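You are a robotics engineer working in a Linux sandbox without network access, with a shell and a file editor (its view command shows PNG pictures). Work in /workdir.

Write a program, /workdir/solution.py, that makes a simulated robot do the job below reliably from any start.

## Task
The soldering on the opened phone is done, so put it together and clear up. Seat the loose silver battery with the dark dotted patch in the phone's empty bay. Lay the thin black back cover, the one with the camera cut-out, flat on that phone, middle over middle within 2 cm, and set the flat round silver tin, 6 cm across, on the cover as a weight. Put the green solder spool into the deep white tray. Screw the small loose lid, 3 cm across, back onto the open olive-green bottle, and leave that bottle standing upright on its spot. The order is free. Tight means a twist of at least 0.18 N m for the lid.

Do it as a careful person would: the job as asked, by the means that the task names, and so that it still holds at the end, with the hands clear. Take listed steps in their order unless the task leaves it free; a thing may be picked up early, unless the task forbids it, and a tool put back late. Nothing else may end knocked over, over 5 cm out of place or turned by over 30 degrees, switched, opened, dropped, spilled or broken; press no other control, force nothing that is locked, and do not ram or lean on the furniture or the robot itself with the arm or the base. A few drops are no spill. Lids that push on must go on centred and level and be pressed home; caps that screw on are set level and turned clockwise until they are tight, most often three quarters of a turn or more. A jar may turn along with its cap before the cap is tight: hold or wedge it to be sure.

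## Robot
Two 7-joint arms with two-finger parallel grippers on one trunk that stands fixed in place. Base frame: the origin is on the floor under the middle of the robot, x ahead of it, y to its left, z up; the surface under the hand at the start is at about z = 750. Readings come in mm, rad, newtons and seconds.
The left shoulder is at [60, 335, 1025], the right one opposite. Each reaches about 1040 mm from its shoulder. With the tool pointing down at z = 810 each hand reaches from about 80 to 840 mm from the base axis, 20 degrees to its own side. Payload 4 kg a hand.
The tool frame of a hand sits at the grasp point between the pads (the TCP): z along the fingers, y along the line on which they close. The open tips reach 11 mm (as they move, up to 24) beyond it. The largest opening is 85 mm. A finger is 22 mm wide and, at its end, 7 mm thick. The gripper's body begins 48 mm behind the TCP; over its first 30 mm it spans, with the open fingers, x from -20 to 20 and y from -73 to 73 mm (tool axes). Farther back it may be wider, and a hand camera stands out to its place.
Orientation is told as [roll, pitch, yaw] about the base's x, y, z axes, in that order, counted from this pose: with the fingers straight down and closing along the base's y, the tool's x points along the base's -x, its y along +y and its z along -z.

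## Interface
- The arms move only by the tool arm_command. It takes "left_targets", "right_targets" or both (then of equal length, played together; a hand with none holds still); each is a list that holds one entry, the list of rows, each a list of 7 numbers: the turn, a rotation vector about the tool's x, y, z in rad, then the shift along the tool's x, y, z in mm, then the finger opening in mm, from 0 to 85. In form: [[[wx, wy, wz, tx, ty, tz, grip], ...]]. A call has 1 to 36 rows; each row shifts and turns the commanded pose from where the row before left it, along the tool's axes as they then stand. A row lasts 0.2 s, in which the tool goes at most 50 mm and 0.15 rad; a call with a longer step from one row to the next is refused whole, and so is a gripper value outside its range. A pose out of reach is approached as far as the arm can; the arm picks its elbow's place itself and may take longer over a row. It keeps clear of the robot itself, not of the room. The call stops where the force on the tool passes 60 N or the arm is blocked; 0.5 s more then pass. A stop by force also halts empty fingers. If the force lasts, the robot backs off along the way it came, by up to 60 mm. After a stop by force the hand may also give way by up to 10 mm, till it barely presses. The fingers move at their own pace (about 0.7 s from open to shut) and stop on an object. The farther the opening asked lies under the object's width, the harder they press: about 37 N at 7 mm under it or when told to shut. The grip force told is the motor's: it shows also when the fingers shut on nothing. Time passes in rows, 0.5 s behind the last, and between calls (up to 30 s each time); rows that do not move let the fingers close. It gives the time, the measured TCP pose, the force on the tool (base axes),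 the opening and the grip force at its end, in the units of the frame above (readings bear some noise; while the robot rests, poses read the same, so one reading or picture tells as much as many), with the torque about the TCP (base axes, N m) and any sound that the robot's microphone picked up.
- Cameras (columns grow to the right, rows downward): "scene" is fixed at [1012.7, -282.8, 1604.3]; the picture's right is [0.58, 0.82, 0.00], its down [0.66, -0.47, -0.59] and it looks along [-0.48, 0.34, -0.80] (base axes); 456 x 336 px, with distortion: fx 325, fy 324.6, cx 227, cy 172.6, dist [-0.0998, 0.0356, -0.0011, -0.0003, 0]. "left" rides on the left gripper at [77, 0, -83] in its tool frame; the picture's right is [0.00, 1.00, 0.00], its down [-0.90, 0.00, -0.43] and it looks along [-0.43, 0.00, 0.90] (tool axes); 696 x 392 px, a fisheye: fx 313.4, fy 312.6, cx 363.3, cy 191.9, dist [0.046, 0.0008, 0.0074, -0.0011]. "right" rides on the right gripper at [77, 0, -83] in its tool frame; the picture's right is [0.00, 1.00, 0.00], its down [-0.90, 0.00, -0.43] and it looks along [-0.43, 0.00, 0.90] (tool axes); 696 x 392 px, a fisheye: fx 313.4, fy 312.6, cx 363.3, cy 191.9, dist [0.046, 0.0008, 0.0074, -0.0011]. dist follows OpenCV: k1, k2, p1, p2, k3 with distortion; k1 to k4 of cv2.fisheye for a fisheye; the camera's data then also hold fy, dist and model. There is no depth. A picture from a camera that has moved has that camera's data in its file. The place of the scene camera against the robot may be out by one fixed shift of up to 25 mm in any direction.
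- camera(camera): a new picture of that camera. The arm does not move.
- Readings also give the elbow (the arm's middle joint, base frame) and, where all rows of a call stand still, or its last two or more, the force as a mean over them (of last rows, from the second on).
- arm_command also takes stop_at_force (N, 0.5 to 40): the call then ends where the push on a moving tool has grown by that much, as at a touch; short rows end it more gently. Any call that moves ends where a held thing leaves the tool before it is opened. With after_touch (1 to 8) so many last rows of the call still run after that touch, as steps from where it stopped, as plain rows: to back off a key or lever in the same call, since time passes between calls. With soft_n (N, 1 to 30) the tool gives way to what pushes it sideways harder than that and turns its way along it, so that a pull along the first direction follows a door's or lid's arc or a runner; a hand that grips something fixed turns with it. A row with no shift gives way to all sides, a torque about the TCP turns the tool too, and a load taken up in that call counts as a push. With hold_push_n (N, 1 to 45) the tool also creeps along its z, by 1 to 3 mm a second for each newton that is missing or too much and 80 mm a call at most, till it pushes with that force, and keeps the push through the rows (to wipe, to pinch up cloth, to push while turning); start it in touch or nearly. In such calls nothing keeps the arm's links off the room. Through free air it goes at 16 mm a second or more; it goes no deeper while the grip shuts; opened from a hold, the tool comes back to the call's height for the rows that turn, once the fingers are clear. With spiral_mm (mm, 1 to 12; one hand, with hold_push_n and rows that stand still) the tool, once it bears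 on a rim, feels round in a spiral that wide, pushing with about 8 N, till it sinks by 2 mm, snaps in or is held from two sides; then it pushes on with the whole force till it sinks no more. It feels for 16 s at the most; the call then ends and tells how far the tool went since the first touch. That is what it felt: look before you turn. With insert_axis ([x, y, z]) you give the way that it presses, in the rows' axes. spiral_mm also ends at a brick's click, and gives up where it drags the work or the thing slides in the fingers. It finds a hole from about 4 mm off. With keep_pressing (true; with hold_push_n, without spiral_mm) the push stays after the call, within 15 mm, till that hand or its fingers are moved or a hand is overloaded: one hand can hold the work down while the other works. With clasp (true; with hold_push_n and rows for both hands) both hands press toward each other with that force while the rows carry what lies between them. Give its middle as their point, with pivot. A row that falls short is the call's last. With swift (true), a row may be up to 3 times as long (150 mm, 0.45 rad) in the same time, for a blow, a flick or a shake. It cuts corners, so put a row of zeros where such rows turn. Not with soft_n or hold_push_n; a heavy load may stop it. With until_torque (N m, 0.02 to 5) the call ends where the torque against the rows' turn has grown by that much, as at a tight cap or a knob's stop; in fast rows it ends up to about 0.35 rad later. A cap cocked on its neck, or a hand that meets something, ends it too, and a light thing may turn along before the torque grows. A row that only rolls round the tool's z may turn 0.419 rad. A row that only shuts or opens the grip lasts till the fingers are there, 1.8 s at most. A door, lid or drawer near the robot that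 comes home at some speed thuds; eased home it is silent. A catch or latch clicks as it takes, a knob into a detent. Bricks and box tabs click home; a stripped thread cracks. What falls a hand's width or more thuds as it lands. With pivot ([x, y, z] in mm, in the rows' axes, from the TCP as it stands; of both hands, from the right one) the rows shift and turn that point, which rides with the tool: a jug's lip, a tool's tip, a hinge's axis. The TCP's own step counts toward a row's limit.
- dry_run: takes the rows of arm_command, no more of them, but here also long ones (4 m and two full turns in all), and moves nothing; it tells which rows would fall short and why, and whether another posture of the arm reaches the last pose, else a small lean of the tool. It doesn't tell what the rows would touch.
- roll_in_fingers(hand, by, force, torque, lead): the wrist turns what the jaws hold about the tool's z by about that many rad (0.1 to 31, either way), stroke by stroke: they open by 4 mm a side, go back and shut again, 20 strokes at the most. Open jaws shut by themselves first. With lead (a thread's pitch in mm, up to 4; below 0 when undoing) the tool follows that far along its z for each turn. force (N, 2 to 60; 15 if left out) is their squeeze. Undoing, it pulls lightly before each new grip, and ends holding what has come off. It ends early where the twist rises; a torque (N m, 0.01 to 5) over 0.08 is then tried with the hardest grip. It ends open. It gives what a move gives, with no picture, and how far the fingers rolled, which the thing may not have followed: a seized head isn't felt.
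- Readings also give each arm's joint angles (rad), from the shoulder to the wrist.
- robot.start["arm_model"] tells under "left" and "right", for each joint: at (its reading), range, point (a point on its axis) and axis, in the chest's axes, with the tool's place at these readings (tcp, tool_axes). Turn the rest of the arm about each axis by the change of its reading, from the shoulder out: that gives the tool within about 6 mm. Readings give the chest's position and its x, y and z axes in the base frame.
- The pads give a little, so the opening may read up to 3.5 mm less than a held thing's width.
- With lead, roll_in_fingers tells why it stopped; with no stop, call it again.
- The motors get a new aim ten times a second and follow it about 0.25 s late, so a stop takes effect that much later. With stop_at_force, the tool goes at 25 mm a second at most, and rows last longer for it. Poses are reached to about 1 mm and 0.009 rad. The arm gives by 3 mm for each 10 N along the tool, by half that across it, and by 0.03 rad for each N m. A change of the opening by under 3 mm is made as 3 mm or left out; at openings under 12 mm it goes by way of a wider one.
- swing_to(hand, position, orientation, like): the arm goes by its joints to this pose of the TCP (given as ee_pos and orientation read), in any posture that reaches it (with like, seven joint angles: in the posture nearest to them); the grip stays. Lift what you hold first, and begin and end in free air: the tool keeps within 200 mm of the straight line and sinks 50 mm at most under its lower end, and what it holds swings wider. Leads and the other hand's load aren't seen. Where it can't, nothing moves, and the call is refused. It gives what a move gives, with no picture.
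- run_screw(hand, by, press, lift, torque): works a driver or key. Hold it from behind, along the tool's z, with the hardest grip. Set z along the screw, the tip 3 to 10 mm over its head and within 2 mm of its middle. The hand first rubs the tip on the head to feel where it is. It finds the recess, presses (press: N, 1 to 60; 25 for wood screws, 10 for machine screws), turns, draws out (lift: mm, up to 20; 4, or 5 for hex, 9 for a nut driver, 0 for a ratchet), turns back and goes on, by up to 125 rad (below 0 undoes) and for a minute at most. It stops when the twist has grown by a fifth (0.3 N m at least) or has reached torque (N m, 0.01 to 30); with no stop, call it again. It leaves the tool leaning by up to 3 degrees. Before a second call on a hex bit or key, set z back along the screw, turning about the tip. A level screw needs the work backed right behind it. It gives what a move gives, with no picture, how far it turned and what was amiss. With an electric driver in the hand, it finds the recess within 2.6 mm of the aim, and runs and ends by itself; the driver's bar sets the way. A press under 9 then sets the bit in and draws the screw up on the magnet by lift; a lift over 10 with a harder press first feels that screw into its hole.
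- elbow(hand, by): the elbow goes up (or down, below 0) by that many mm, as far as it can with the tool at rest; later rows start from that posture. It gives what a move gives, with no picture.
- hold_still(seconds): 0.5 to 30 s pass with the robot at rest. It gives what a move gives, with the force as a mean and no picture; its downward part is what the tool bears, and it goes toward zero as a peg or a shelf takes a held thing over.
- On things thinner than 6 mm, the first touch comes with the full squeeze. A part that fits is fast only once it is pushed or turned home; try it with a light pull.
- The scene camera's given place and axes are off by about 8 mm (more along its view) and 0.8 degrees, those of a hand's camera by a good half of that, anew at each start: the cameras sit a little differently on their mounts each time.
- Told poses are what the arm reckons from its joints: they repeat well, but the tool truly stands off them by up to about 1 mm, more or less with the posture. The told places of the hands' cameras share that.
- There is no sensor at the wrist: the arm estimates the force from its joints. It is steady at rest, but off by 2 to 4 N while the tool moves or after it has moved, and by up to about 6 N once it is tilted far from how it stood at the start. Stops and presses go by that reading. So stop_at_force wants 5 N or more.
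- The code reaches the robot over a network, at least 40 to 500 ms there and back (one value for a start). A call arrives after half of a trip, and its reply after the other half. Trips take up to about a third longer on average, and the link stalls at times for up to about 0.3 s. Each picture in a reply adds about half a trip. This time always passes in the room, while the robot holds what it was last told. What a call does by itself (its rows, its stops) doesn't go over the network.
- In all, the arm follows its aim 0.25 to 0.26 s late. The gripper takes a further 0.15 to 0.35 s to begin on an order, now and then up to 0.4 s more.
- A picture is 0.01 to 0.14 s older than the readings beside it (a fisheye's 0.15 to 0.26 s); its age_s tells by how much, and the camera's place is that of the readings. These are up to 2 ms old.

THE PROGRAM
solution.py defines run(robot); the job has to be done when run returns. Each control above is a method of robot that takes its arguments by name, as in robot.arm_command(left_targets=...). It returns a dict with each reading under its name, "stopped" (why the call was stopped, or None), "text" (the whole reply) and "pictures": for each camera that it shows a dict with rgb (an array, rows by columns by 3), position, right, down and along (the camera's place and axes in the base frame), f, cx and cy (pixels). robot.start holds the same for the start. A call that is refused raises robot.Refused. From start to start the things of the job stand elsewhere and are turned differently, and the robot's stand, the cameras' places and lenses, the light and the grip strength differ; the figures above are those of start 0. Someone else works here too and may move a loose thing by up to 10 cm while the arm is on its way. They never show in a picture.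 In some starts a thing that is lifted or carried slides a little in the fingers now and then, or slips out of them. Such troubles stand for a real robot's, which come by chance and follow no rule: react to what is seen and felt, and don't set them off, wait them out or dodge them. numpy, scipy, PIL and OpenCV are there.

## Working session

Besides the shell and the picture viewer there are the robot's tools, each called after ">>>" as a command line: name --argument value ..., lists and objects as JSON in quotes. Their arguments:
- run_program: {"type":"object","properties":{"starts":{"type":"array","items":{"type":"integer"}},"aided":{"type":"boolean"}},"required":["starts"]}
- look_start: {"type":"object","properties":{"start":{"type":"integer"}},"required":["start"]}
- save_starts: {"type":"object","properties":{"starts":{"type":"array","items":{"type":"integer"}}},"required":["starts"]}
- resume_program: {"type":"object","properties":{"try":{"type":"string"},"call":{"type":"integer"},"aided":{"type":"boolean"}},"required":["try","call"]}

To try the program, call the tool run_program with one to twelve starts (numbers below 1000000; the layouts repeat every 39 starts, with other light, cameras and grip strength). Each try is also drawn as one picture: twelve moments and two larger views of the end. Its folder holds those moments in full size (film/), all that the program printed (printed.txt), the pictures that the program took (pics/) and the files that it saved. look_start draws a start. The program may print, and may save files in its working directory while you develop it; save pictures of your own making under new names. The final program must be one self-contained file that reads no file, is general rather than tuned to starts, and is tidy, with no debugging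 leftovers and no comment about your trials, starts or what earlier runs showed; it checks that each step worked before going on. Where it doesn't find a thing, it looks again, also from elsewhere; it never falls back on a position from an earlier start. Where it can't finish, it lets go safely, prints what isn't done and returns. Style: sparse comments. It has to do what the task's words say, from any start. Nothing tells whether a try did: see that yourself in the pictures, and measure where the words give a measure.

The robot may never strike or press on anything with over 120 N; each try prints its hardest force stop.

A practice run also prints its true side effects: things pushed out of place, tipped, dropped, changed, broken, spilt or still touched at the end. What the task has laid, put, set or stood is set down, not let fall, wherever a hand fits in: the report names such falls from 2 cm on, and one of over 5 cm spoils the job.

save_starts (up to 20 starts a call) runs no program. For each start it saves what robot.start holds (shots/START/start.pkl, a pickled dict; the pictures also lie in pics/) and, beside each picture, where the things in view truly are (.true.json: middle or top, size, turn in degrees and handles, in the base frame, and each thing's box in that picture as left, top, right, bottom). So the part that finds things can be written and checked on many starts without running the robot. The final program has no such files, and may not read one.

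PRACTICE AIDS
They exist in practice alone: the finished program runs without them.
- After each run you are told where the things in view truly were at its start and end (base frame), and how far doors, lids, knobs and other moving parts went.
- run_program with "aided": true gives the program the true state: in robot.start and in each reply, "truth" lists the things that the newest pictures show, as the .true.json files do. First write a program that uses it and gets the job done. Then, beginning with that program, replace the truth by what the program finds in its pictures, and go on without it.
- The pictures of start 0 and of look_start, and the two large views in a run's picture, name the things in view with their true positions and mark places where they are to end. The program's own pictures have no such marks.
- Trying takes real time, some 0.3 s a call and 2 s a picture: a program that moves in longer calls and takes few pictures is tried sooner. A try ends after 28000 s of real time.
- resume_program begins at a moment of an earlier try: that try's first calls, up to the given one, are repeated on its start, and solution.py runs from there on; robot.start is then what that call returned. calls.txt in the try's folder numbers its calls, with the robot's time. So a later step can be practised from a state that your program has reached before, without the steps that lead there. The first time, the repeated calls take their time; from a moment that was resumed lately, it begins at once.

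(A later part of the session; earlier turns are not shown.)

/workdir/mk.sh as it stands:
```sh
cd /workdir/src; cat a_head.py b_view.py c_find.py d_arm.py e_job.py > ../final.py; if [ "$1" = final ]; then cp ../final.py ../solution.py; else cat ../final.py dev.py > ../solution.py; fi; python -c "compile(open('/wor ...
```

```bash
cd /workdir && cat src/b_view.py src/c_find.py
```

```text
class View:
    """A hand camera's picture; `mount` corrects its given pose (mrad, then mm, in its own axes)."""

    def __init__(self, picture, gap, mount=(0.0,) * 6, white=(1.0, 1.0, 1.0)):
        self.picture, self.gap = picture, gap
        self.focal = np.array([picture["f"], picture["fy"]])
        self.middle = np.array([picture["cx"], picture["cy"]])
        given = np.array([picture["right"], picture["down"], picture["along"]], float).T
        turn, shift = Rotation.from_rotvec(np.array(mount[:3]) / 1000).as_matrix(), np.array(mount[3:])
        self.axes = given @ turn
        self.position = np.array(picture["position"], float) + given @ shift
        self.image = np.asarray(picture["rgb"], np.float32) / np.float32(white)
        self.soft = cv2.GaussianBlur(self.image, (0, 0), 0.7)
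        self.clear = self.free_pixels(turn, shift)

    def bend(self, angle):
        k, square = self.picture["dist"], angle * angle
        return 1 + square * (k[0] + square * (k[1] + square * (k[2] + square * k[3])))

    def lens(self, local):
        off = np.hypot(local[..., 0], local[..., 1]) + 1e-9
        angle = np.minimum(np.arctan2(off, local[..., 2]), 1.4)
        return local[..., :2] * (angle * self.bend(angle) / off)[..., None] * self.focal + self.middle

    def pixels(self, points):
        return self.lens((np.asarray(points, float) - self.position) @ self.axes)

    def rays(self, pixels):
        """Unit directions in the camera's own axes."""
        flat = (pixels - self.middle) / self.focal
        angle = bent = np.linalg.norm(flat, axis=-1) + 1e-9
        for _ in range(8):
            angle = bent / self.bend(angle)
        return np.concatenate([flat * (np.sin(angle) / bent)[..., None], np.cos(angle)[..., None]], -1)

    def free_pixels(self, turn, shift):
        """Pixels that show neither the fingers nor the dark edge of the lens."""
        clear = np.zeros(self.image.shape[:2], np.uint8)
        cv2.circle(clear, tuple(int(v) for v in self.middle), 335, 1, -1)
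        clear[:3], clear[-3:] = 0, 0
        half, tip = self.gap / 2, tip_depth(self.gap)
        pad = [(half - 1.5, tip + 2), (half + 10, tip + 2), (half - 1.5, tip - 42), (half + 22, tip - 42)]
        link = [(half + 2, tip - 42), (half + 26, tip - 42), (10, -54), (72, -54)]
        to_camera = np.array([[0, 1, 0], [-0.903, 0, -0.43], [-0.43, 0, 0.903]])
        for side, (outline, depth) in itertools.product((-1, 1), ((pad, 14), (link, 21))):
            corners = np.array([(x, side * y, z) for y, z in outline for x in (-depth, depth)])
            local = ((corners - CAMERA) @ to_camera.T - shift) @ turn
            cv2.fillConvexPoly(clear, cv2.convexHull(self.lens(local).astype(np.int32)), 0)
        return clear

    def levelled(self, thing):
        """This view in a world that is turned so that the leaning thing lies level."""
        view, back, centre = copy.copy(self), tipped(thing.lean).T, at(thing.xy, thing.z)
        view.position, view.axes = centre + back @ (self.position - centre), back @ self.axes
        return view

    def hide(self, points):
        """Leave out the pixels that a held thing with these corners covers."""
        cv2.fillConvexPoly(self.clear, cv2.convexHull(self.pixels(points).astype(np.int32)), 0)

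    def sample(self, points, blur=False):
        """Colours at a grid of points, and where these are in view."""
        uv = self.pixels(points).astype(np.float32)
        colours = cv2.remap(self.soft if blur else self.image, uv, None, cv2.INTER_LINEAR, borderMode=cv2.BORDER_REPLICATE)
        return colours, cv2.remap(self.clear, uv, None, cv2.INTER_NEAREST) > 0

    def shows(self, centre, radius):
        """The share of a level square that is in view."""
        return self.sample(grid(centre, (radius, radius), radius / 4, centre[2]))[1].mean()


class SceneView(View):
    """A picture of the fixed camera, whose lens is no fisheye."""

    def lens(self, local):
        flat, k = local[..., :2] / local[..., 2:], self.picture["dist"]
        square = (flat * flat).sum(axis=-1, keepdims=True)
        return flat * (1 + square * (k[0] + square * k[1])) * self.focal + self.middle

    def free_pixels(self, turn, shift):
        return np.ones(self.image.shape[:2], np.uint8)


def grid(centre, half, step, z, yaw=0.0):
    """Level grid of points; rows run along `yaw`, columns to the left of it."""
    along, across = (np.arange(-round(h / step), round(h / step) + 1) * step for h in half)
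    xy = np.asarray(centre[:2]) + along[:, None, None] * unit(yaw) + across[None, :, None] * unit(yaw + np.pi / 2)
    return np.dstack([xy, np.full(xy.shape[:2], z)])


def table_white(views):
    samples = [view.sample(grid((860, 120), (90, 200), 5, TABLE)) for view in views]
    return np.median(np.concatenate([colours[seen] for colours, seen in samples]), axis=0)


def calibrate(views):
    """The mount error under which the rays to matched features meet best."""
    sift, features = cv2.SIFT_create(1500, contrastThreshold=0.02), []
    points = grid((600, 60), (330, 400), 1.0, TABLE + 6)
    for view in views:
        colours, seen = view.sample(points)
        grey = colours.mean(axis=2)
        grey = np.clip(grey * 200 / np.percentile(grey[seen], 90), 0, 255).astype(np.uint8)
        near = seen & (np.linalg.norm(points - view.position, axis=2) < 460)
        keys, marks = sift.detectAndCompute(grey, cv2.erode(near.astype(np.uint8), np.ones((15, 15))))
        if len(keys) > 10:
            places = points[0, 0] + np.array([(k.pt[1] - 0.25, k.pt[0] - 0.25, 0) for k in keys])
            features.append((view, places, marks, view.rays(view.pixels(places))))
    pairs = []
    for a, b in itertools.combinations(features, 2):
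        good = [(m.queryIdx, m.trainIdx) for m, n in cv2.BFMatcher().knnMatch(a[2], b[2], k=2)
                if m.distance < 0.75 * n.distance and apart(a[1][m.queryIdx], b[1][m.trainIdx]) < 35]
        if len(good) >= 8:
            first, second = np.array(good).T
            pairs.append((a[0], a[3][first], b[0], b[3][second]))

    def misses(mount):
        turn, out = Rotation.from_rotvec(mount[:3] / 1000).as_matrix(), [mount / [8, 8, 8, 4, 4, 4]]
        for a, rays_a, b, rays_b in pairs:
            rays_a, rays_b = rays_a @ (a.axes @ turn).T, rays_b @ (b.axes @ turn).T
            base = b.position - a.position + (b.axes - a.axes) @ mount[3:]
            scale = np.sqrt((np.cross(base, rays_a) ** 2).sum(1) + (np.cross(base, rays_b) ** 2).sum(1))
            out.append(np.cross(rays_a, rays_b) @ base / scale * a.focal[0] / 0.4)
        return np.concatenate(out)

    mount = least_squares(misses, np.zeros(6), loss="soft_l1").x
    return least_squares(misses, mount, loss="cauchy").x


def line(start, end):
    """Edge elements: u, v and the direction of the normal."""
    count = max(2, round(apart(start, end) / 2.5))
    normal = np.arctan2(end[1] - start[1], end[0] - start[0]) + np.pi / 2
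    return np.column_stack([np.linspace(start, end, count), np.full(count, normal)])


def box(back, front, right, left, corner=2.0):
    return np.vstack([line((back + corner, v), (front - corner, v)) for v in (right, left)]
                     + [line((u, right + corner), (u, left - corner)) for u in (back, front)])


def ring(radius, u=0.0, v=0.0, count=40):
    angles = np.linspace(0, 2 * np.pi, count, endpoint=False)
    return np.column_stack([u + radius * np.cos(angles), v + radius * np.sin(angles), angles])


def patch(back, front, right, left):
    return np.array(list(itertools.product(np.linspace(back, front, 9), np.linspace(right, left, 9))))


def band(inner, outer):
    return np.vstack([ring(radius, count=20)[:, :2] for radius in np.linspace(inner, outer, 4)])


def light(colours):
    return np.median(colours.mean(axis=1))


def tint(colours):
    return np.median(np.ptp(colours, axis=1) / (colours.max(axis=1) + 0.05))


def mottle(colours):
    return np.subtract(*np.percentile(colours.mean(axis=1), [90, 10])) / (light(colours) + 0.1)


def ramp(value, bad, good):
    return float(np.clip((value - bad) / (good - bad), 0, 1))


def like_battery(look):
    body, dots = look(patch(6, 38, -25, 25)), look(patch(-34, -6, -22, 21))
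    return [ramp(light(body), 0.25, 0.42), ramp(tint(body), 0.3, 0.18), ramp(light(dots) / light(body), 0.97, 0.8)]


def like_phone(look):
    bay, board = look(patch(8, 55, -25, 25)), look(patch(-72, -32, -30, 30))
    plate, beside = look(patch(67, 74, -26, -14)), look(patch(66, 76, 14, 30))
    return [ramp(tint(bay), 0.35, 0.2), ramp(tint(board), 0.45, 0.3), ramp(mottle(board), 0.12, 0.3),
            ramp(light(plate) / light(beside), 0.95, 1.15)]


def like_cover(look):
    body = look(patch(-25, 55, -30, 30))
    label = look(patch(64, 70, -22, 20))
    return [ramp(light(body), 0.62, 0.45), ramp(tint(body), 0.35, 0.22), ramp(light(label) / light(body), 0.95, 1.12)]


def like_lid(look):
    top, rim, around = look(band(2, 10)), look(band(11.5, 13.5)), look(band(20, 24))
    change = np.median(np.linalg.norm(around - np.median(top, axis=0), axis=1))
    return [ramp(tint(top), 0.3, 0.18), ramp(tint(rim), 0.3, 0.2), ramp(mottle(top), 1.1, 0.75),
            ramp(light(rim) / light(top), 0.6, 0.78), ramp(light(top), 0.2, 0.3), ramp(change, 0.05, 0.15)]


def like_lid_on_edge(look):
    side = look(patch(-12, 12, -3.5, 3.5))
    return [ramp(tint(side), 0.3, 0.18), ramp(light(side), 0.12, 0.22)]


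def like_tin(look):
    top = look(band(3, 22))
    return [ramp(light(top), 0.35, 0.55), ramp(tint(top), 0.2, 0.12), ramp(mottle(top), 0.35, 0.2)]


def like_spool(look):
    hub, top, rim = look(band(1, 5)), look(band(12, 21)), look(band(23, 25))
    green = np.percentile((rim[:, 1] - np.maximum(rim[:, 0], rim[:, 2])) / (rim[:, 1] + 0.1), 75)
    return [ramp(light(hub) / light(top), 0.85, 0.6), ramp(green, 0.0, 0.05), ramp(tint(top), 0.55, 0.4)]


def is_olive(colours):
    red, green, blue = np.moveaxis(colours, -1, 0)
    return (green > 1.3 * blue) & (green > 0.95 * red) & (green < 1.4 * red)


def olive(colours):
    return np.mean(is_olive(colours))


def like_bottle(look):
    return [ramp(olive(look(band(19, 24), 30)), 0.1, 0.3), ramp(light(look(band(1, 8))), 0.4, 0.26)]


def like_capped(look):
    top = look(band(2, 12))
    return [ramp(olive(look(band(19, 24), 30)), 0.05, 0.2), ramp(light(top), 0.15, 0.25), ramp(olive(top), 0.4, 0.2)]


def like_fallen(look):
    return [ramp(olive(look(patch(-20, 35, -18, 18))), 0.2, 0.45), ramp(olive(look(patch(-20, 20, 32, 40))), 0.7, 0.4)]


def like_tray(look):
    floor = look(patch(-80, 80, -38, 38))
    bare = np.mean(floor.mean(axis=1) > 0.7 * light(floor))
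    return [ramp(light(floor), 0.45, 0.62), ramp(tint(floor), 0.22, 0.13), ramp(bare, 0.55, 0.7)]


Shape = collections.namedtuple("Shape", "name top height radius period enough looks edges")
Find = collections.namedtuple("Find", "xy yaw z score lean", defaults=[1.0, np.zeros(2)])
BATTERY = Shape("battery", TABLE + 6, 4, 55, 2 * np.pi, 0.8, like_battery,
                np.vstack([box(-44.5, 44.5, -32.5, 32.5), box(-37.6, -2, -26.2, 24)]))
PHONE = Shape("phone", TABLE + 9, 7, 88, 2 * np.pi, 0.8, like_phone,
              np.vstack([box(-79.4, 79.3, -36, 36, 8), box(65, 76, -28.3, -11.6, 1), line((-72.6, -28), (-72.6, -12))]))
LENSES = np.array([[-55.0, -19.0]])
COVER = Shape("cover", TABLE + 15.5, 2.5, 88, 2 * np.pi, 0.7, like_cover,
              np.vstack([box(-80.5, 80.5, -37, 37, 8), ring(14.5, *LENSES[0]), box(62, 72, -27, 23)]))
LID = Shape("lid", TABLE + 12.5, 10.5, 16, 0, 0.76, like_lid, ring(15.8))
ON_EDGE = Shape("lid on edge", TABLE + 19, 19, 17, np.pi, 0.5, like_lid_on_edge,
                np.vstack([box(-16.5, 16.5, -5.8, 5.8, 1)] + [line((u, -2.5), (u, 2.5)) for u in range(-9, 10, 3)]))
TIN = Shape("tin", TABLE + 14, 14, 30, 0, 0.68, like_tin, np.vstack([ring(27), ring(30)]))
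SPOOL = Shape("spool", TABLE + 28, 26, 25, 0, 0.65, like_spool, np.vstack([ring(7.5), ring(25)]))
BOTTLE = Shape("bottle", TABLE + 83, 83, 26, 0, 0.6, like_bottle, ring(13))
CAPPED = Shape("bottle", TABLE + 86.5, 86.5, 26, 0, 0.6, like_capped, ring(15.8))
FALLEN = Shape("fallen bottle", TABLE + 26, 26, 50, 2 * np.pi, 0.6, like_fallen,
               np.vstack([line((u, side * v), (next_u, side * next_v)) for side in (-1, 1) for u, v, next_u, next_v
                          in ((-35, 2, -35, 22), (-33, 27, 18, 27), (22, 25, 33, 16), (38, 13.5, 47, 13.5))]))
TRAY = Shape("tray", TABLE + 32, 32, 120, np.pi, 0.76, like_tray, box(-104, 104, -59, 59, 10))


def spread(local, xy, yaw):
    return np.asarray(xy[:2]) + local[:, :1] * unit(yaw) + local[:, 1:2] * unit(yaw + np.pi / 2)


def raised(xy, z):
    return np.concatenate([xy, np.full(xy.shape[:-1] + (1,), z)], -1)


def merit(view, points):
    """Pixels a square millimetre: the weight of a view at these points."""
    away = view.position - points
    return view.focal[0] ** 2 * np.maximum(away[..., 2], 0) / np.linalg.norm(away, axis=-1) ** 3


def edge_field(views, points, step):
    """Edge strength and doubled edge direction on a grid, merged over the views."""
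    total, weights = np.zeros(points.shape[:2] + (2,), np.float32), np.full(points.shape[:2], 1e-3, np.float32)
    for view in views:
        colours, seen = view.sample(points, blur=True)
        tone = cv2.GaussianBlur(np.sqrt(colours + 0.02), (0, 0), 0.6)
        du, dv = (cv2.Sobel(tone, -1, *order, scale=1 / (8 * step)) for order in ((0, 1), (1, 0)))
        uu, vv, uv = (du * du).sum(2), (dv * dv).sum(2), (du * dv).sum(2)
        weight = cv2.erode(seen.astype(np.uint8), np.ones((3, 3))) * merit(view, points) ** 2
        total += np.dstack([uu - vv, 2 * uv]) * (weight / (uu + vv + 0.01 ** 2))[..., None]
        weights += weight
    return total / weights[..., None], weights


def untidiness(views, radius):
    """A function of places on the far table: from 0 to 1, how much shows within `radius` of them."""
    points = grid((720, 100), (310, 310), 2, TABLE + 1)
    field, weights = edge_field(views, points, 2)
    busy = np.where(weights > 0.01, np.linalg.norm(field, axis=2) ** 2, 1).astype(np.float32)
    disc = cv2.getStructuringElement(cv2.MORPH_ELLIPSE, (radius, radius)).astype(np.float32)
    busy = cv2.filter2D(busy, -1, disc / disc.sum())
    return lambda places: map_coordinates(busy, (places - points[0, 0])[:, :2].T / 2, order=1, cval=1.0)


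def changed_places(before, after):
    """Where two surveys from the same poses differ, the plainest change first."""
    points = grid((680, 200), (400, 560), 3, TABLE + 10)
    total, weights = 0.0, 1e-3
    for old, new in zip(before, after):
        (then, seen_then), (now, seen_now) = old.sample(points, blur=True), new.sample(points, blur=True)
        weight = (seen_then & seen_now) * merit(new, points) ** 2
        total, weights = total + weight * abs(np.sqrt(now) - np.sqrt(then)).max(axis=2), weights + weight
    change = cv2.GaussianBlur(total / weights, (0, 0), 3)
    peaks = (change >= cv2.dilate(change, np.ones((25, 25)))) & (change > 0.05)
    return points[peaks][np.argsort(-change[peaks]), :2]


def shifted_bottle(before, after, xy):
    """The place, if any, to which two views of the scene camera show the bottle to have gone from `xy`."""
    points, masks = grid(xy, (170, 170), 3, TABLE + 40), []
    for view in (before, after):
        colours, seen = view.sample(points)
        masks.append(binary_opening(seen & is_olive(colours / table_white([view])), np.ones((3, 3))))
    old, new = masks
    if not 50 < old.sum() < 4 * (new & ~old).sum():
        return []
    start, end = (np.median(points[mask], axis=0)[:2] for mask in masks)
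    return [xy + end - start] if apart(start, end) > 25 and apart(start, xy) < apart(end, xy) else []


def candidates(shape, views, centre, half, z, count):
    """Poses at which the shape's edges lie best on those in the pictures."""
    step = 1.5 if shape.radius < 40 else 2.0
    reach = int(np.linalg.norm(shape.edges[:, :2], axis=1).max() / step) + 2
    points = grid(centre, np.add(half, reach * step), step, z)
    field = cv2.GaussianBlur(edge_field(views, points, step)[0], (0, 0), 0.7)
    best = turns = 0
    for yaw in np.arange(0, shape.period or 0.01, 2.2 * step / shape.radius):
        rows, columns = (np.round(spread(shape.edges, (0, 0), yaw) / step).astype(int) + reach).T
        mask = np.zeros((2 * reach + 1, 2 * reach + 1, 2), np.float32)
        np.add.at(mask, (rows, columns), unit(2 * (shape.edges[:, 2] + yaw)).T)
        match = cv2.matchTemplate(field, mask, cv2.TM_CCORR)
        best, turns = np.maximum(match, best), np.where(match > best, yaw, turns)
    peaks = np.argwhere(best >= cv2.dilate(best, np.ones((9, 9))))
    peaks = sorted(map(tuple, peaks), key=lambda peak: -best[peak])[:count]
    return [(points[row + reach, column + reach, :2], float(turns[row, column])) for row, column in peaks]


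def fit(shape, views, xy, yaw, z, window=4.0):
    """Shift the shape a little onto the strongest edges next to it; a round one may swell, another turn."""
    offsets = np.arange(-window - 3, window + 3.01, 0.25)
    turn, swell = 1 / shape.radius if shape.period else 0, 0.0
    for span in (window, 1.0):
        places, normals = spread(shape.edges, xy, yaw), unit(shape.edges[:, 2] + yaw).T
        points = raised(places[:, None] + (offsets[:, None] + swell) * normals[:, None], z)
        votes = np.zeros(points.shape[:2])
        for view in views:
            colours, seen = view.sample(points, blur=True)
            tone = gaussian_filter1d(np.sqrt(colours + 0.02), 2, axis=1, order=1)
            slope = np.linalg.norm(tone, axis=2) * 4
            weight = seen.all(axis=1) * merit(view, points[:, 0]) ** 2
            votes += weight[:, None] * (slope / (slope.max(axis=1, keepdims=True) + 0.01)) ** 2
        lever = places - xy
        third = turn * (lever[:, 0] * normals[:, 1] - lever[:, 1] * normals[:, 0]) if turn else np.full(len(lever), 0.3)
        effect, steps = np.column_stack([normals, third]), np.linspace(-span, span, 11)
        moves = np.array(sorted(itertools.product(steps, repeat=3), key=np.linalg.norm))
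        index = np.clip((moves @ effect.T - offsets[0]) / 0.25, 0, len(offsets) - 1.001)
        low, each = index.astype(int), np.arange(len(places))
        move = moves[(votes[each, low] * (low + 1 - index) + votes[each, low + 1] * (index - low)).sum(1).argmax()]
        xy, yaw, swell = xy + move[:2], yaw + move[2] * turn, 0.0 if turn else 0.3 * move[2]
    return xy, wrap(yaw)


def rating(shape, views, xy, yaw, z):
    """From 0 to 1: how well edges and colours bear the shape out at this pose."""
    half = np.abs(shape.edges[:, :2]).max(axis=0) + 5
    field, weights = edge_field(views, grid(xy, half, 1.0, z, yaw), 1.0)
    support = []
    for offset in (-1, 0, 1):
        cells = tuple(np.round(shape.edges[:, :2] + offset * unit(shape.edges[:, 2]).T + np.round(half)).astype(int).T)
        support.append((field[cells] * unit(2 * shape.edges[:, 2]).T).sum(1))
    shown = weights[cells] > 0.01
    if shown.mean() < 0.3:
        return 0.0
    verdicts = []
    for view in views:
        def look(local, drop=0.0):
            colours, seen = view.sample(raised(spread(local, xy, yaw), z - drop)[None])
            return colours[seen] if seen.mean() > 0.3 else np.full((1, 3), np.nan)
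        marks = [mark for mark in shape.looks(look) if np.isfinite(mark)]
        if marks:
            verdicts.append((min(marks), merit(view, at(xy, z)) ** 2 + 1e-6))
    looks = np.average([v for v, _ in verdicts], weights=[w for _, w in verdicts]) if verdicts else 0.0
    return float(np.max(support, axis=0)[shown].mean() * ramp(shown.mean(), 0.0, 0.6) * looks)


def best_views(views, point, radius):
    return sorted(views, key=lambda view: -merit(view, point) * view.shows(point, radius))[:3]


def locate(shape, views, centre=(690, 60), half=(420, 400), z=None):
    """The level pose within a rectangle that the pictures bear out best."""
    z, finds = z or shape.top, []
    for xy, yaw in candidates(shape, views, centre, half, z, 12):
        useful = best_views(views, at(xy, z), shape.radius)
        xy, yaw = fit(shape, useful, xy, yaw, z)
        finds.append(Find(xy, yaw, z, rating(shape, useful, xy, yaw, z)))
    return max(finds, key=lambda find: find.score)


def settle(shape, views, find):
    """Fit height and lean as well, for a thing that may have come to lie on others."""
    views, normals = best_views(views, at(find.xy, find.z), shape.radius), unit(shape.edges[:, 2]).T
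    turn = 1 / shape.radius if shape.period else 0

    def moved(step):
        return Find(find.xy + step[:2], find.yaw + step[2] * turn, find.z + step[3], 0, step[4:] * turn)

    def dullness(step, widths):
        pose = moved(step)
        total = max(TABLE + shape.height - 2 - pose.z, 0.0)
        rings = [spread(shape.edges[:, :2] + width * normals, pose.xy, pose.yaw) for width in np.r_[widths, -widths]]
        for view in views:
            colours, seen = view.levelled(pose).sample(raised(np.array(rings), pose.z), blur=True)
            change = np.linalg.norm(np.subtract(*np.split(np.sqrt(colours + 0.02), 2)), axis=2)
            total -= np.mean(np.where(seen.all(axis=0), np.tanh(change / 0.2), 0.3))
        return total

    step = np.zeros(6)
    for widths, size in (((1, 2, 3), 5), ((0.6, 1.2, 2), 3), ((0.5, 1), 1.5)):
        start = step + size * np.vstack([np.zeros(6), np.eye(6)])
        step = minimize(dullness, step, (np.array(widths),), "Nelder-Mead",
                        options={"initial_simplex": start, "xatol": 0.1, "fatol": 1e-3}).x
    step[4:] *= np.linalg.norm(step[4:]) * turn > 0.04
    pose = moved(step)
    return pose._replace(score=rating(shape, [view.levelled(pose) for view in views], *pose[:3]))
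```

>>> resume_program --try "062_start174" --call 205 --aided true

```text
start 174: the program ran to its end; ended at 360 s after 14 calls; force stops 0; side effects: flux bottle was pushed out of place; flux bottle is still touched; flux bottle/cap is still touched; picture: runs/069_start174/film.png
truly, at the start (base frame, mm): phone battery middle [600.0, 230.0, 754.0], turned -90.0 degrees; phone battery bay top [424.0, -55.0, 755.0], turned -90.0 degrees; back cover middle [550.0, 53.0, 765.0], turned -85.0 degrees; opened phone middle [424.0, -37.0, 756.0], turned -90.0 degrees; alcohol pad tin middle [925.0, 255.0, 757.0], turned 141.0 degrees; solder spool middle [518.0, 218.0, 765.0], turned -46.0 degrees; white tray top [729.0, -183.0, 753.0], turned -90.0 degrees; flux bottle middle [855.0, -108.0, 791.0], turned -43.0 degrees; lamp head middle [471.0, -280.0, 1115.0], turned to -0.0 degrees (shut 0.0, open 50.0); gooseneck lamp middle [511.0, -331.0, 947.0], turned -90.0 degrees; precision screwdriver middle [459.0, -183.0, 762.0], turned 15.0 degrees; tweezers middle [470.0, -178.0, 755.0], turned -130.0 degrees; screwdriver swivel cap middle [471.0, -244.0, 760.0], turned to -7.6 degrees (shut 0.0, open 360.0); tweezers leg middle [478.0, -175.0, 755.0], turned to -0.0 degrees (shut 0.0, open 4.0); fan rotor middle [543.0, -258.0, 782.0], turned to 0.0 degrees (shut 0.0, open 360.0); rubber-grip screwdriver middle [458.0, -280.0, 761.0], turned 4.0 degrees
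truly, at the end (base frame, mm): phone battery bay top [424.0, -55.0, 755.0], turned -90.0 degrees; back cover middle [424.0, -36.0, 762.0], turned -90.0 degrees; opened phone middle [424.0, -36.0, 756.0], turned -90.0 degrees; alcohol pad tin middle [423.0, -38.0, 770.0], turned 105.0 degrees; solder spool middle [724.0, -185.0, 767.0], turned -59.0 degrees; white tray top [729.0, -183.0, 753.0], turned -90.0 degrees; flux bottle middle [702.0, 228.0, 792.0], turned -27.0 degrees; lid middle [702.0, 232.0, 842.0], turned 30.0 degrees; cleaning sponge middle [800.0, 200.0, 761.0]; toothbrush middle [805.0, 340.0, 758.0], turned -86.0 degrees; board holder middle [615.0, 74.0, 764.0], turned -90.0 degrees; desolder wick reel middle [643.0, 50.0, 766.0], turned -80.0 degrees; mouse pad middle [506.0, 265.0, 751.0], turned -90.0 degrees; job sheet middle [514.0, 340.0, 752.0], its own corners [[455.0, 405.0, 750.0], [435.0, 302.0, 752.0], [572.0, 274.0, 752.0], [593.0, 377.0, 752.0]], 100% lying open; heating plate switch middle [645.0, 470.0, 773.0], slid to -0.0 (shut 0.0, open 8.0); phone case middle [511.0, 56.0, 758.0], turned -85.0 degrees
truly, parts that move: lamp head turns from 0 (shut) to 50 (open) degrees: -0 at the start, -0 to -0 on the way, -0 at the end; screwdriver swivel cap turns from 0 (shut) to 360 (open) degrees: -7.6 at the start, -7.6 to -7.6 on the way, -7.6 at the end; tweezers leg turns from 0 (shut) to 4 (open) degrees: -0 at the start, -0 to -0 on the way, -0 at the end; fan rotor turns from 0 (shut) to 360 (open) degrees: 0 at the start, 0 to 0 on the way, 0 at the end; secondary mouse button turns from 0 (shut) to 2 (open) degrees: -0 at the start, -0 to -0 on the way, -0 at the end; primary mouse button turns from 0 (shut) to 2 (open) degrees: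 -0 at the start, -0 to -0 on the way, -0 at the end; holder jaw slides from 0 (shut) to 35 (open) mm: -0 at the start, -0 to -0 on the way, -0 at the end; heating plate switch slides from 0 (shut) to 8 (open) mm: -0 at the start, -0 to -0 on the way, -0 at the end
start [702.4 230.9 855.5] [-3.2, -1.0, 6.7] 31.6 {'flux bottle': ([702.0, 230.0, 792.0], 0), 'lid': ([702.0, 230.0, 834.0], 0)}
None
side 4 [702.4 231.2 855.6] [-4.2, -3.5, 7.2] 31.6 {'flux bottle': ([702.0, 230.0, 792.0], 0), 'lid': ([702.0, 231.0, 834.0], 0)}
None
side -4 [702.7 229.1 855.6] [-2.5, 1.3, 6.8] 31.6 {'flux bottle': ([702.0, 229.0, 791.0], 0), 'lid': ([702.0, 229.0, 834.0], 0)}
back [702.9 229.4 855.6] [-3.0, -2.0, 7.1] 31.6 {'flux bottle': ([702.0, 229.0, 792.0], 0), 'lid': ([702.0, 229.0, 834.0], 0)}
None
pull [702.8 233.4 863.9] [0.0, -0.9, -2.5] 31.6 {'flux bottle': ([702.0, 228.0, 792.0], 0), 'lid': ([702.0, 232.0, 842.0], 0)}
```

>>> resume_program --try "062_start179" --call 194 --aided true

```text
start 179: the program ran to its end; ended at 358 s after 14 calls; force stops 0; side effects: flux bottle was pushed out of place; flux bottle is still touched; flux bottle/cap is still touched; picture: runs/070_start179/film.png
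truly, at the start (base frame, mm): phone battery middle [565.0, 251.0, 754.0], turned -6.0 degrees; phone battery bay top [374.0, -5.0, 755.0], turned -90.0 degrees; back cover middle [500.0, 103.0, 765.0], turned -85.0 degrees; opened phone middle [374.0, 13.0, 756.0], turned -90.0 degrees; alcohol pad tin middle [848.0, 361.0, 757.0], turned 69.0 degrees; solder spool middle [336.0, 277.0, 765.0], turned 17.0 degrees; white tray top [738.0, -87.0, 753.0], turned -64.0 degrees; flux bottle middle [854.0, 138.0, 791.0], turned 12.0 degrees; lamp head middle [421.0, -230.0, 1115.0], turned to -0.0 degrees (shut 0.0, open 50.0); gooseneck lamp middle [461.0, -281.0, 947.0], turned -90.0 degrees; crumpled tissue middle [504.0, -72.0, 763.0]; opening pick middle [451.0, -54.0, 753.0], turned -123.0 degrees; mouse wheel middle [404.0, 376.0, 777.0], turned to -0.0 degrees (shut 0.0, open 360.0); silicone repair mat middle [457.0, -27.0, 753.0], turned -90.0 degrees; tweezers middle [420.0, -128.0, 755.0], turned -130.0 degrees; primary mouse button middle [406.0, 393.0, 771.0], turned to -0.0 degrees (shut 0.0, open 2.0)
truly, at the end (base frame, mm): phone battery bay top [374.0, -5.0, 755.0], turned -90.0 degrees; back cover middle [374.0, 13.0, 762.0], turned -90.0 degrees; opened phone middle [374.0, 13.0, 756.0], turned -90.0 degrees; alcohol pad tin middle [373.0, 15.0, 770.0], turned 21.0 degrees; solder spool middle [739.0, -87.0, 767.0], turned 157.0 degrees; white tray top [738.0, -87.0, 753.0], turned -64.0 degrees; flux bottle middle [655.0, 218.0, 793.0], turned -27.0 degrees; lid middle [650.0, 216.0, 840.0], turned 31.0 degrees; cleaning sponge middle [750.0, 250.0, 761.0]; desolder wick reel middle [593.0, 100.0, 766.0], turned -80.0 degrees; board holder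 middle [565.0, 124.0, 764.0], turned -90.0 degrees; rosin pot middle [579.0, 18.0, 758.0], turned -90.0 degrees; toothbrush middle [755.0, 390.0, 758.0], turned -86.0 degrees; phone case middle [462.0, 106.0, 758.0], turned -85.0 degrees; mouse pad middle [456.0, 315.0, 751.0], turned -90.0 degrees; sim card holder middle [448.0, 115.0, 755.0], turned -85.0 degrees
truly, parts that move: lamp head turns from 0 (shut) to 50 (open) degrees: -0 at the start, -0 to -0 on the way, -0 at the end; mouse wheel turns from 0 (shut) to 360 (open) degrees: -0 at the start, -0 to -0 on the way, -0 at the end; primary mouse button turns from 0 (shut) to 2 (open) degrees: -0 at the start, -0 to -0 on the way, -0 at the end; secondary mouse button turns from 0 (shut) to 2 (open) degrees: -0 at the start, -0 to -0 on the way, -0 at the end; heating plate switch slides from 0 (shut) to 8 (open) mm: -0 at the start, -0 to -0 on the way, -0 at the end; holder jaw slides from 0 (shut) to 35 (open) mm: -0 at the start, -0 to -0 on the way, -0 at the end; tweezers leg turns from 0 (shut) to 4 (open) degrees: -0 at the start, -0 to -0 on the way, -0 at the end; heat dial turns from 0 (shut) to 180 (open) degrees: 0 at the start, 0 to 0 on the way, 0 at the end
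start [652.9 217.2 855.5] [2.2, -2.0, 10.8] 31.7 {'flux bottle': ([654.0, 218.0, 791.0], 0), 'lid': ([654.0, 218.0, 834.0], 0)}
None
side 4 [654.1 219.  855.7] [2.8, -4.0, 9.8] 31.7 {'flux bottle': ([654.0, 219.0, 792.0], 1), 'lid': ([654.0, 220.0, 834.0], 1)}
None
side -4 [653.9 217.5 855.5] [3.8, 2.9, 9.8] 31.7 {'flux bottle': ([654.0, 218.0, 792.0], 0), 'lid': ([654.0, 218.0, 834.0], 1)}
back [653.9 217.5 855.5] [5.0, 2.6, 9.6] 31.7 {'flux bottle': ([654.0, 218.0, 792.0], 0), 'lid': ([654.0, 218.0, 834.0], 1)}
None
pull [650.8 215.7 861.1] [3.2, 1.0, 1.4] 31.7 {'flux bottle': ([655.0, 218.0, 793.0], 5), 'lid': ([650.0, 216.0, 840.0], 2)}
```

>>> resume_program --try "064_start147" --call 210 --aided true

```text
start 147: the program ran to its end; ended at 351 s after 14 calls; force stops 0; side effects: flux bottle is still touched; flux bottle/cap is still touched; picture: runs/071_start147/film.png
truly, at the start (base frame, mm): phone battery middle [624.0, 252.0, 754.0], turned 88.0 degrees; phone battery bay top [424.0, -5.0, 755.0], turned -90.0 degrees; back cover middle [550.0, 103.0, 765.0], turned -85.0 degrees; opened phone middle [424.0, 13.0, 756.0], turned -90.0 degrees; alcohol pad tin middle [870.0, 278.0, 757.0], turned -102.0 degrees; solder spool middle [489.0, 289.0, 765.0], turned -120.0 degrees; white tray top [763.0, -54.0, 753.0], turned -86.0 degrees; flux bottle middle [733.0, 266.0, 791.0], turned -58.0 degrees; lamp head middle [471.0, -230.0, 1115.0], turned to -0.0 degrees (shut 0.0, open 50.0); gooseneck lamp middle [511.0, -281.0, 947.0], turned -90.0 degrees; primary mouse button middle [456.0, 393.0, 771.0], turned to -0.0 degrees (shut 0.0, open 2.0); secondary mouse button middle [455.0, 359.0, 771.0], turned to -0.0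 degrees (shut 0.0, open 2.0); computer mouse middle [426.0, 376.0, 771.0], turned -91.0 degrees; precision screwdriver middle [459.0, -133.0, 762.0], turned 15.0 degrees; tweezers middle [470.0, -128.0, 755.0], turned -130.0 degrees; tweezers leg middle [478.0, -125.0, 755.0], turned to -0.0 degrees (shut 0.0, open 4.0)
truly, at the end (base frame, mm): phone battery bay top [422.0, -5.0, 755.0], turned -89.0 degrees; back cover middle [422.0, 13.0, 762.0], turned -90.0 degrees; opened phone middle [422.0, 13.0, 756.0], turned -89.0 degrees; alcohol pad tin middle [423.0, 12.0, 770.0], turned -140.0 degrees; solder spool middle [764.0, -55.0, 767.0], turned 162.0 degrees; white tray top [763.0, -54.0, 753.0], turned -86.0 degrees; flux bottle middle [733.0, 265.0, 792.0], turned -60.0 degrees; lid middle [733.0, 264.0, 840.0], turned 110.0 degrees; cleaning sponge middle [800.0, 250.0, 761.0]; toothbrush middle [805.0, 390.0, 758.0], turned -86.0 degrees; board holder middle [615.0, 124.0, 764.0], turned -90.0 degrees; desolder wick reel middle [643.0, 100.0, 766.0], turned -80.0 degrees; mouse pad middle [506.0, 315.0, 751.0], turned -90.0 degrees; job sheet middle [514.0, 390.0, 752.0], its own corners [[455.0, 455.0, 750.0], [435.0, 352.0, 752.0], [572.0, 324.0, 752.0], [593.0, 427.0, 752.0]], 100% lying open; rosin pot middle [629.0, 18.0, 758.0], turned -90.0 degrees; phone case middle [512.0, 106.0, 758.0], turned -85.0 degrees
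truly, parts that move: lamp head turns from 0 (shut) to 50 (open) degrees: -0 at the start, -0 to -0 on the way, -0 at the end; primary mouse button turns from 0 (shut) to 2 (open) degrees: -0 at the start, -0 to -0 on the way, -0 at the end; secondary mouse button turns from 0 (shut) to 2 (open) degrees: -0 at the start, -0 to -0 on the way, -0 at the end; tweezers leg turns from 0 (shut) to 4 (open) degrees: -0 at the start, -0 to -0 on the way, -0 at the end; focus knob turns from -150 (shut) to 150 (open) degrees: -0.7 at the start, -0.7 to -0.7 on the way, -0.7 at the end; holder jaw slides from 0 (shut) to 35 (open) mm: -0 at the start, -0 to -0 on the way, -0 at the end; heat dial turns from 0 (shut) to 180 (open) degrees: 0 at the start, 0 to 0 on the way, 0 at the end; heating plate switch slides from 0 (shut) to 8 (open) mm: -0 at the start, -0 to -0 on the way, -0 at the end
start [733.3 265.3 853.6] [-1.5, -0.2, 10.5] 31.2 {'flux bottle': ([733.0, 265.0, 791.0], 0), 'lid': ([733.0, 265.0, 834.0], 0)}
None
side 4 [733.6 265.6 853.6] [-3.1, -3.1, 11.8] 31.2 {'flux bottle': ([734.0, 265.0, 792.0], 0), 'lid': ([734.0, 265.0, 834.0], 0)}
None
side -4 [733.6 264.9 853.6] [-1.6, 3.4, 11.4] 31.2 {'flux bottle': ([734.0, 264.0, 792.0], 0), 'lid': ([734.0, 264.0, 834.0], 0)}
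back [733.6 265.3 853.6] [-2.4, 0.4, 11.6] 31.2 {'flux bottle': ([734.0, 265.0, 791.0], 0), 'lid': ([734.0, 265.0, 834.0], 0)}
None
pull [733.1 264.5 859.2] [0.8, -0.2, 0.6] 31.2 {'flux bottle': ([733.0, 265.0, 792.0], 0), 'lid': ([733.0, 264.0, 840.0], 1)}
```

```bash
cd /workdir && sh mk.sh final && cmp final.py solution.py && cp final.py final_072.py && rm -rf src_072 && cp -r src src_072 && grep -n "open(\|truth\|pickle\|import " solution.py; python -m pyflakes solution.py 2>/dev/null; awk 'length>130' solution.py | wc -l
```

```text
1463 ../final.py
1:import collections
2:import contextlib
3:import copy
4:import itertools
6:import cv2
7:import numpy as np
8:from scipy.ndimage import binary_opening, gaussian_filter1d, map_coordinates
9:from scipy.optimize import least_squares, minimize
10:from scipy.spatial.transform import Rotation
0
```

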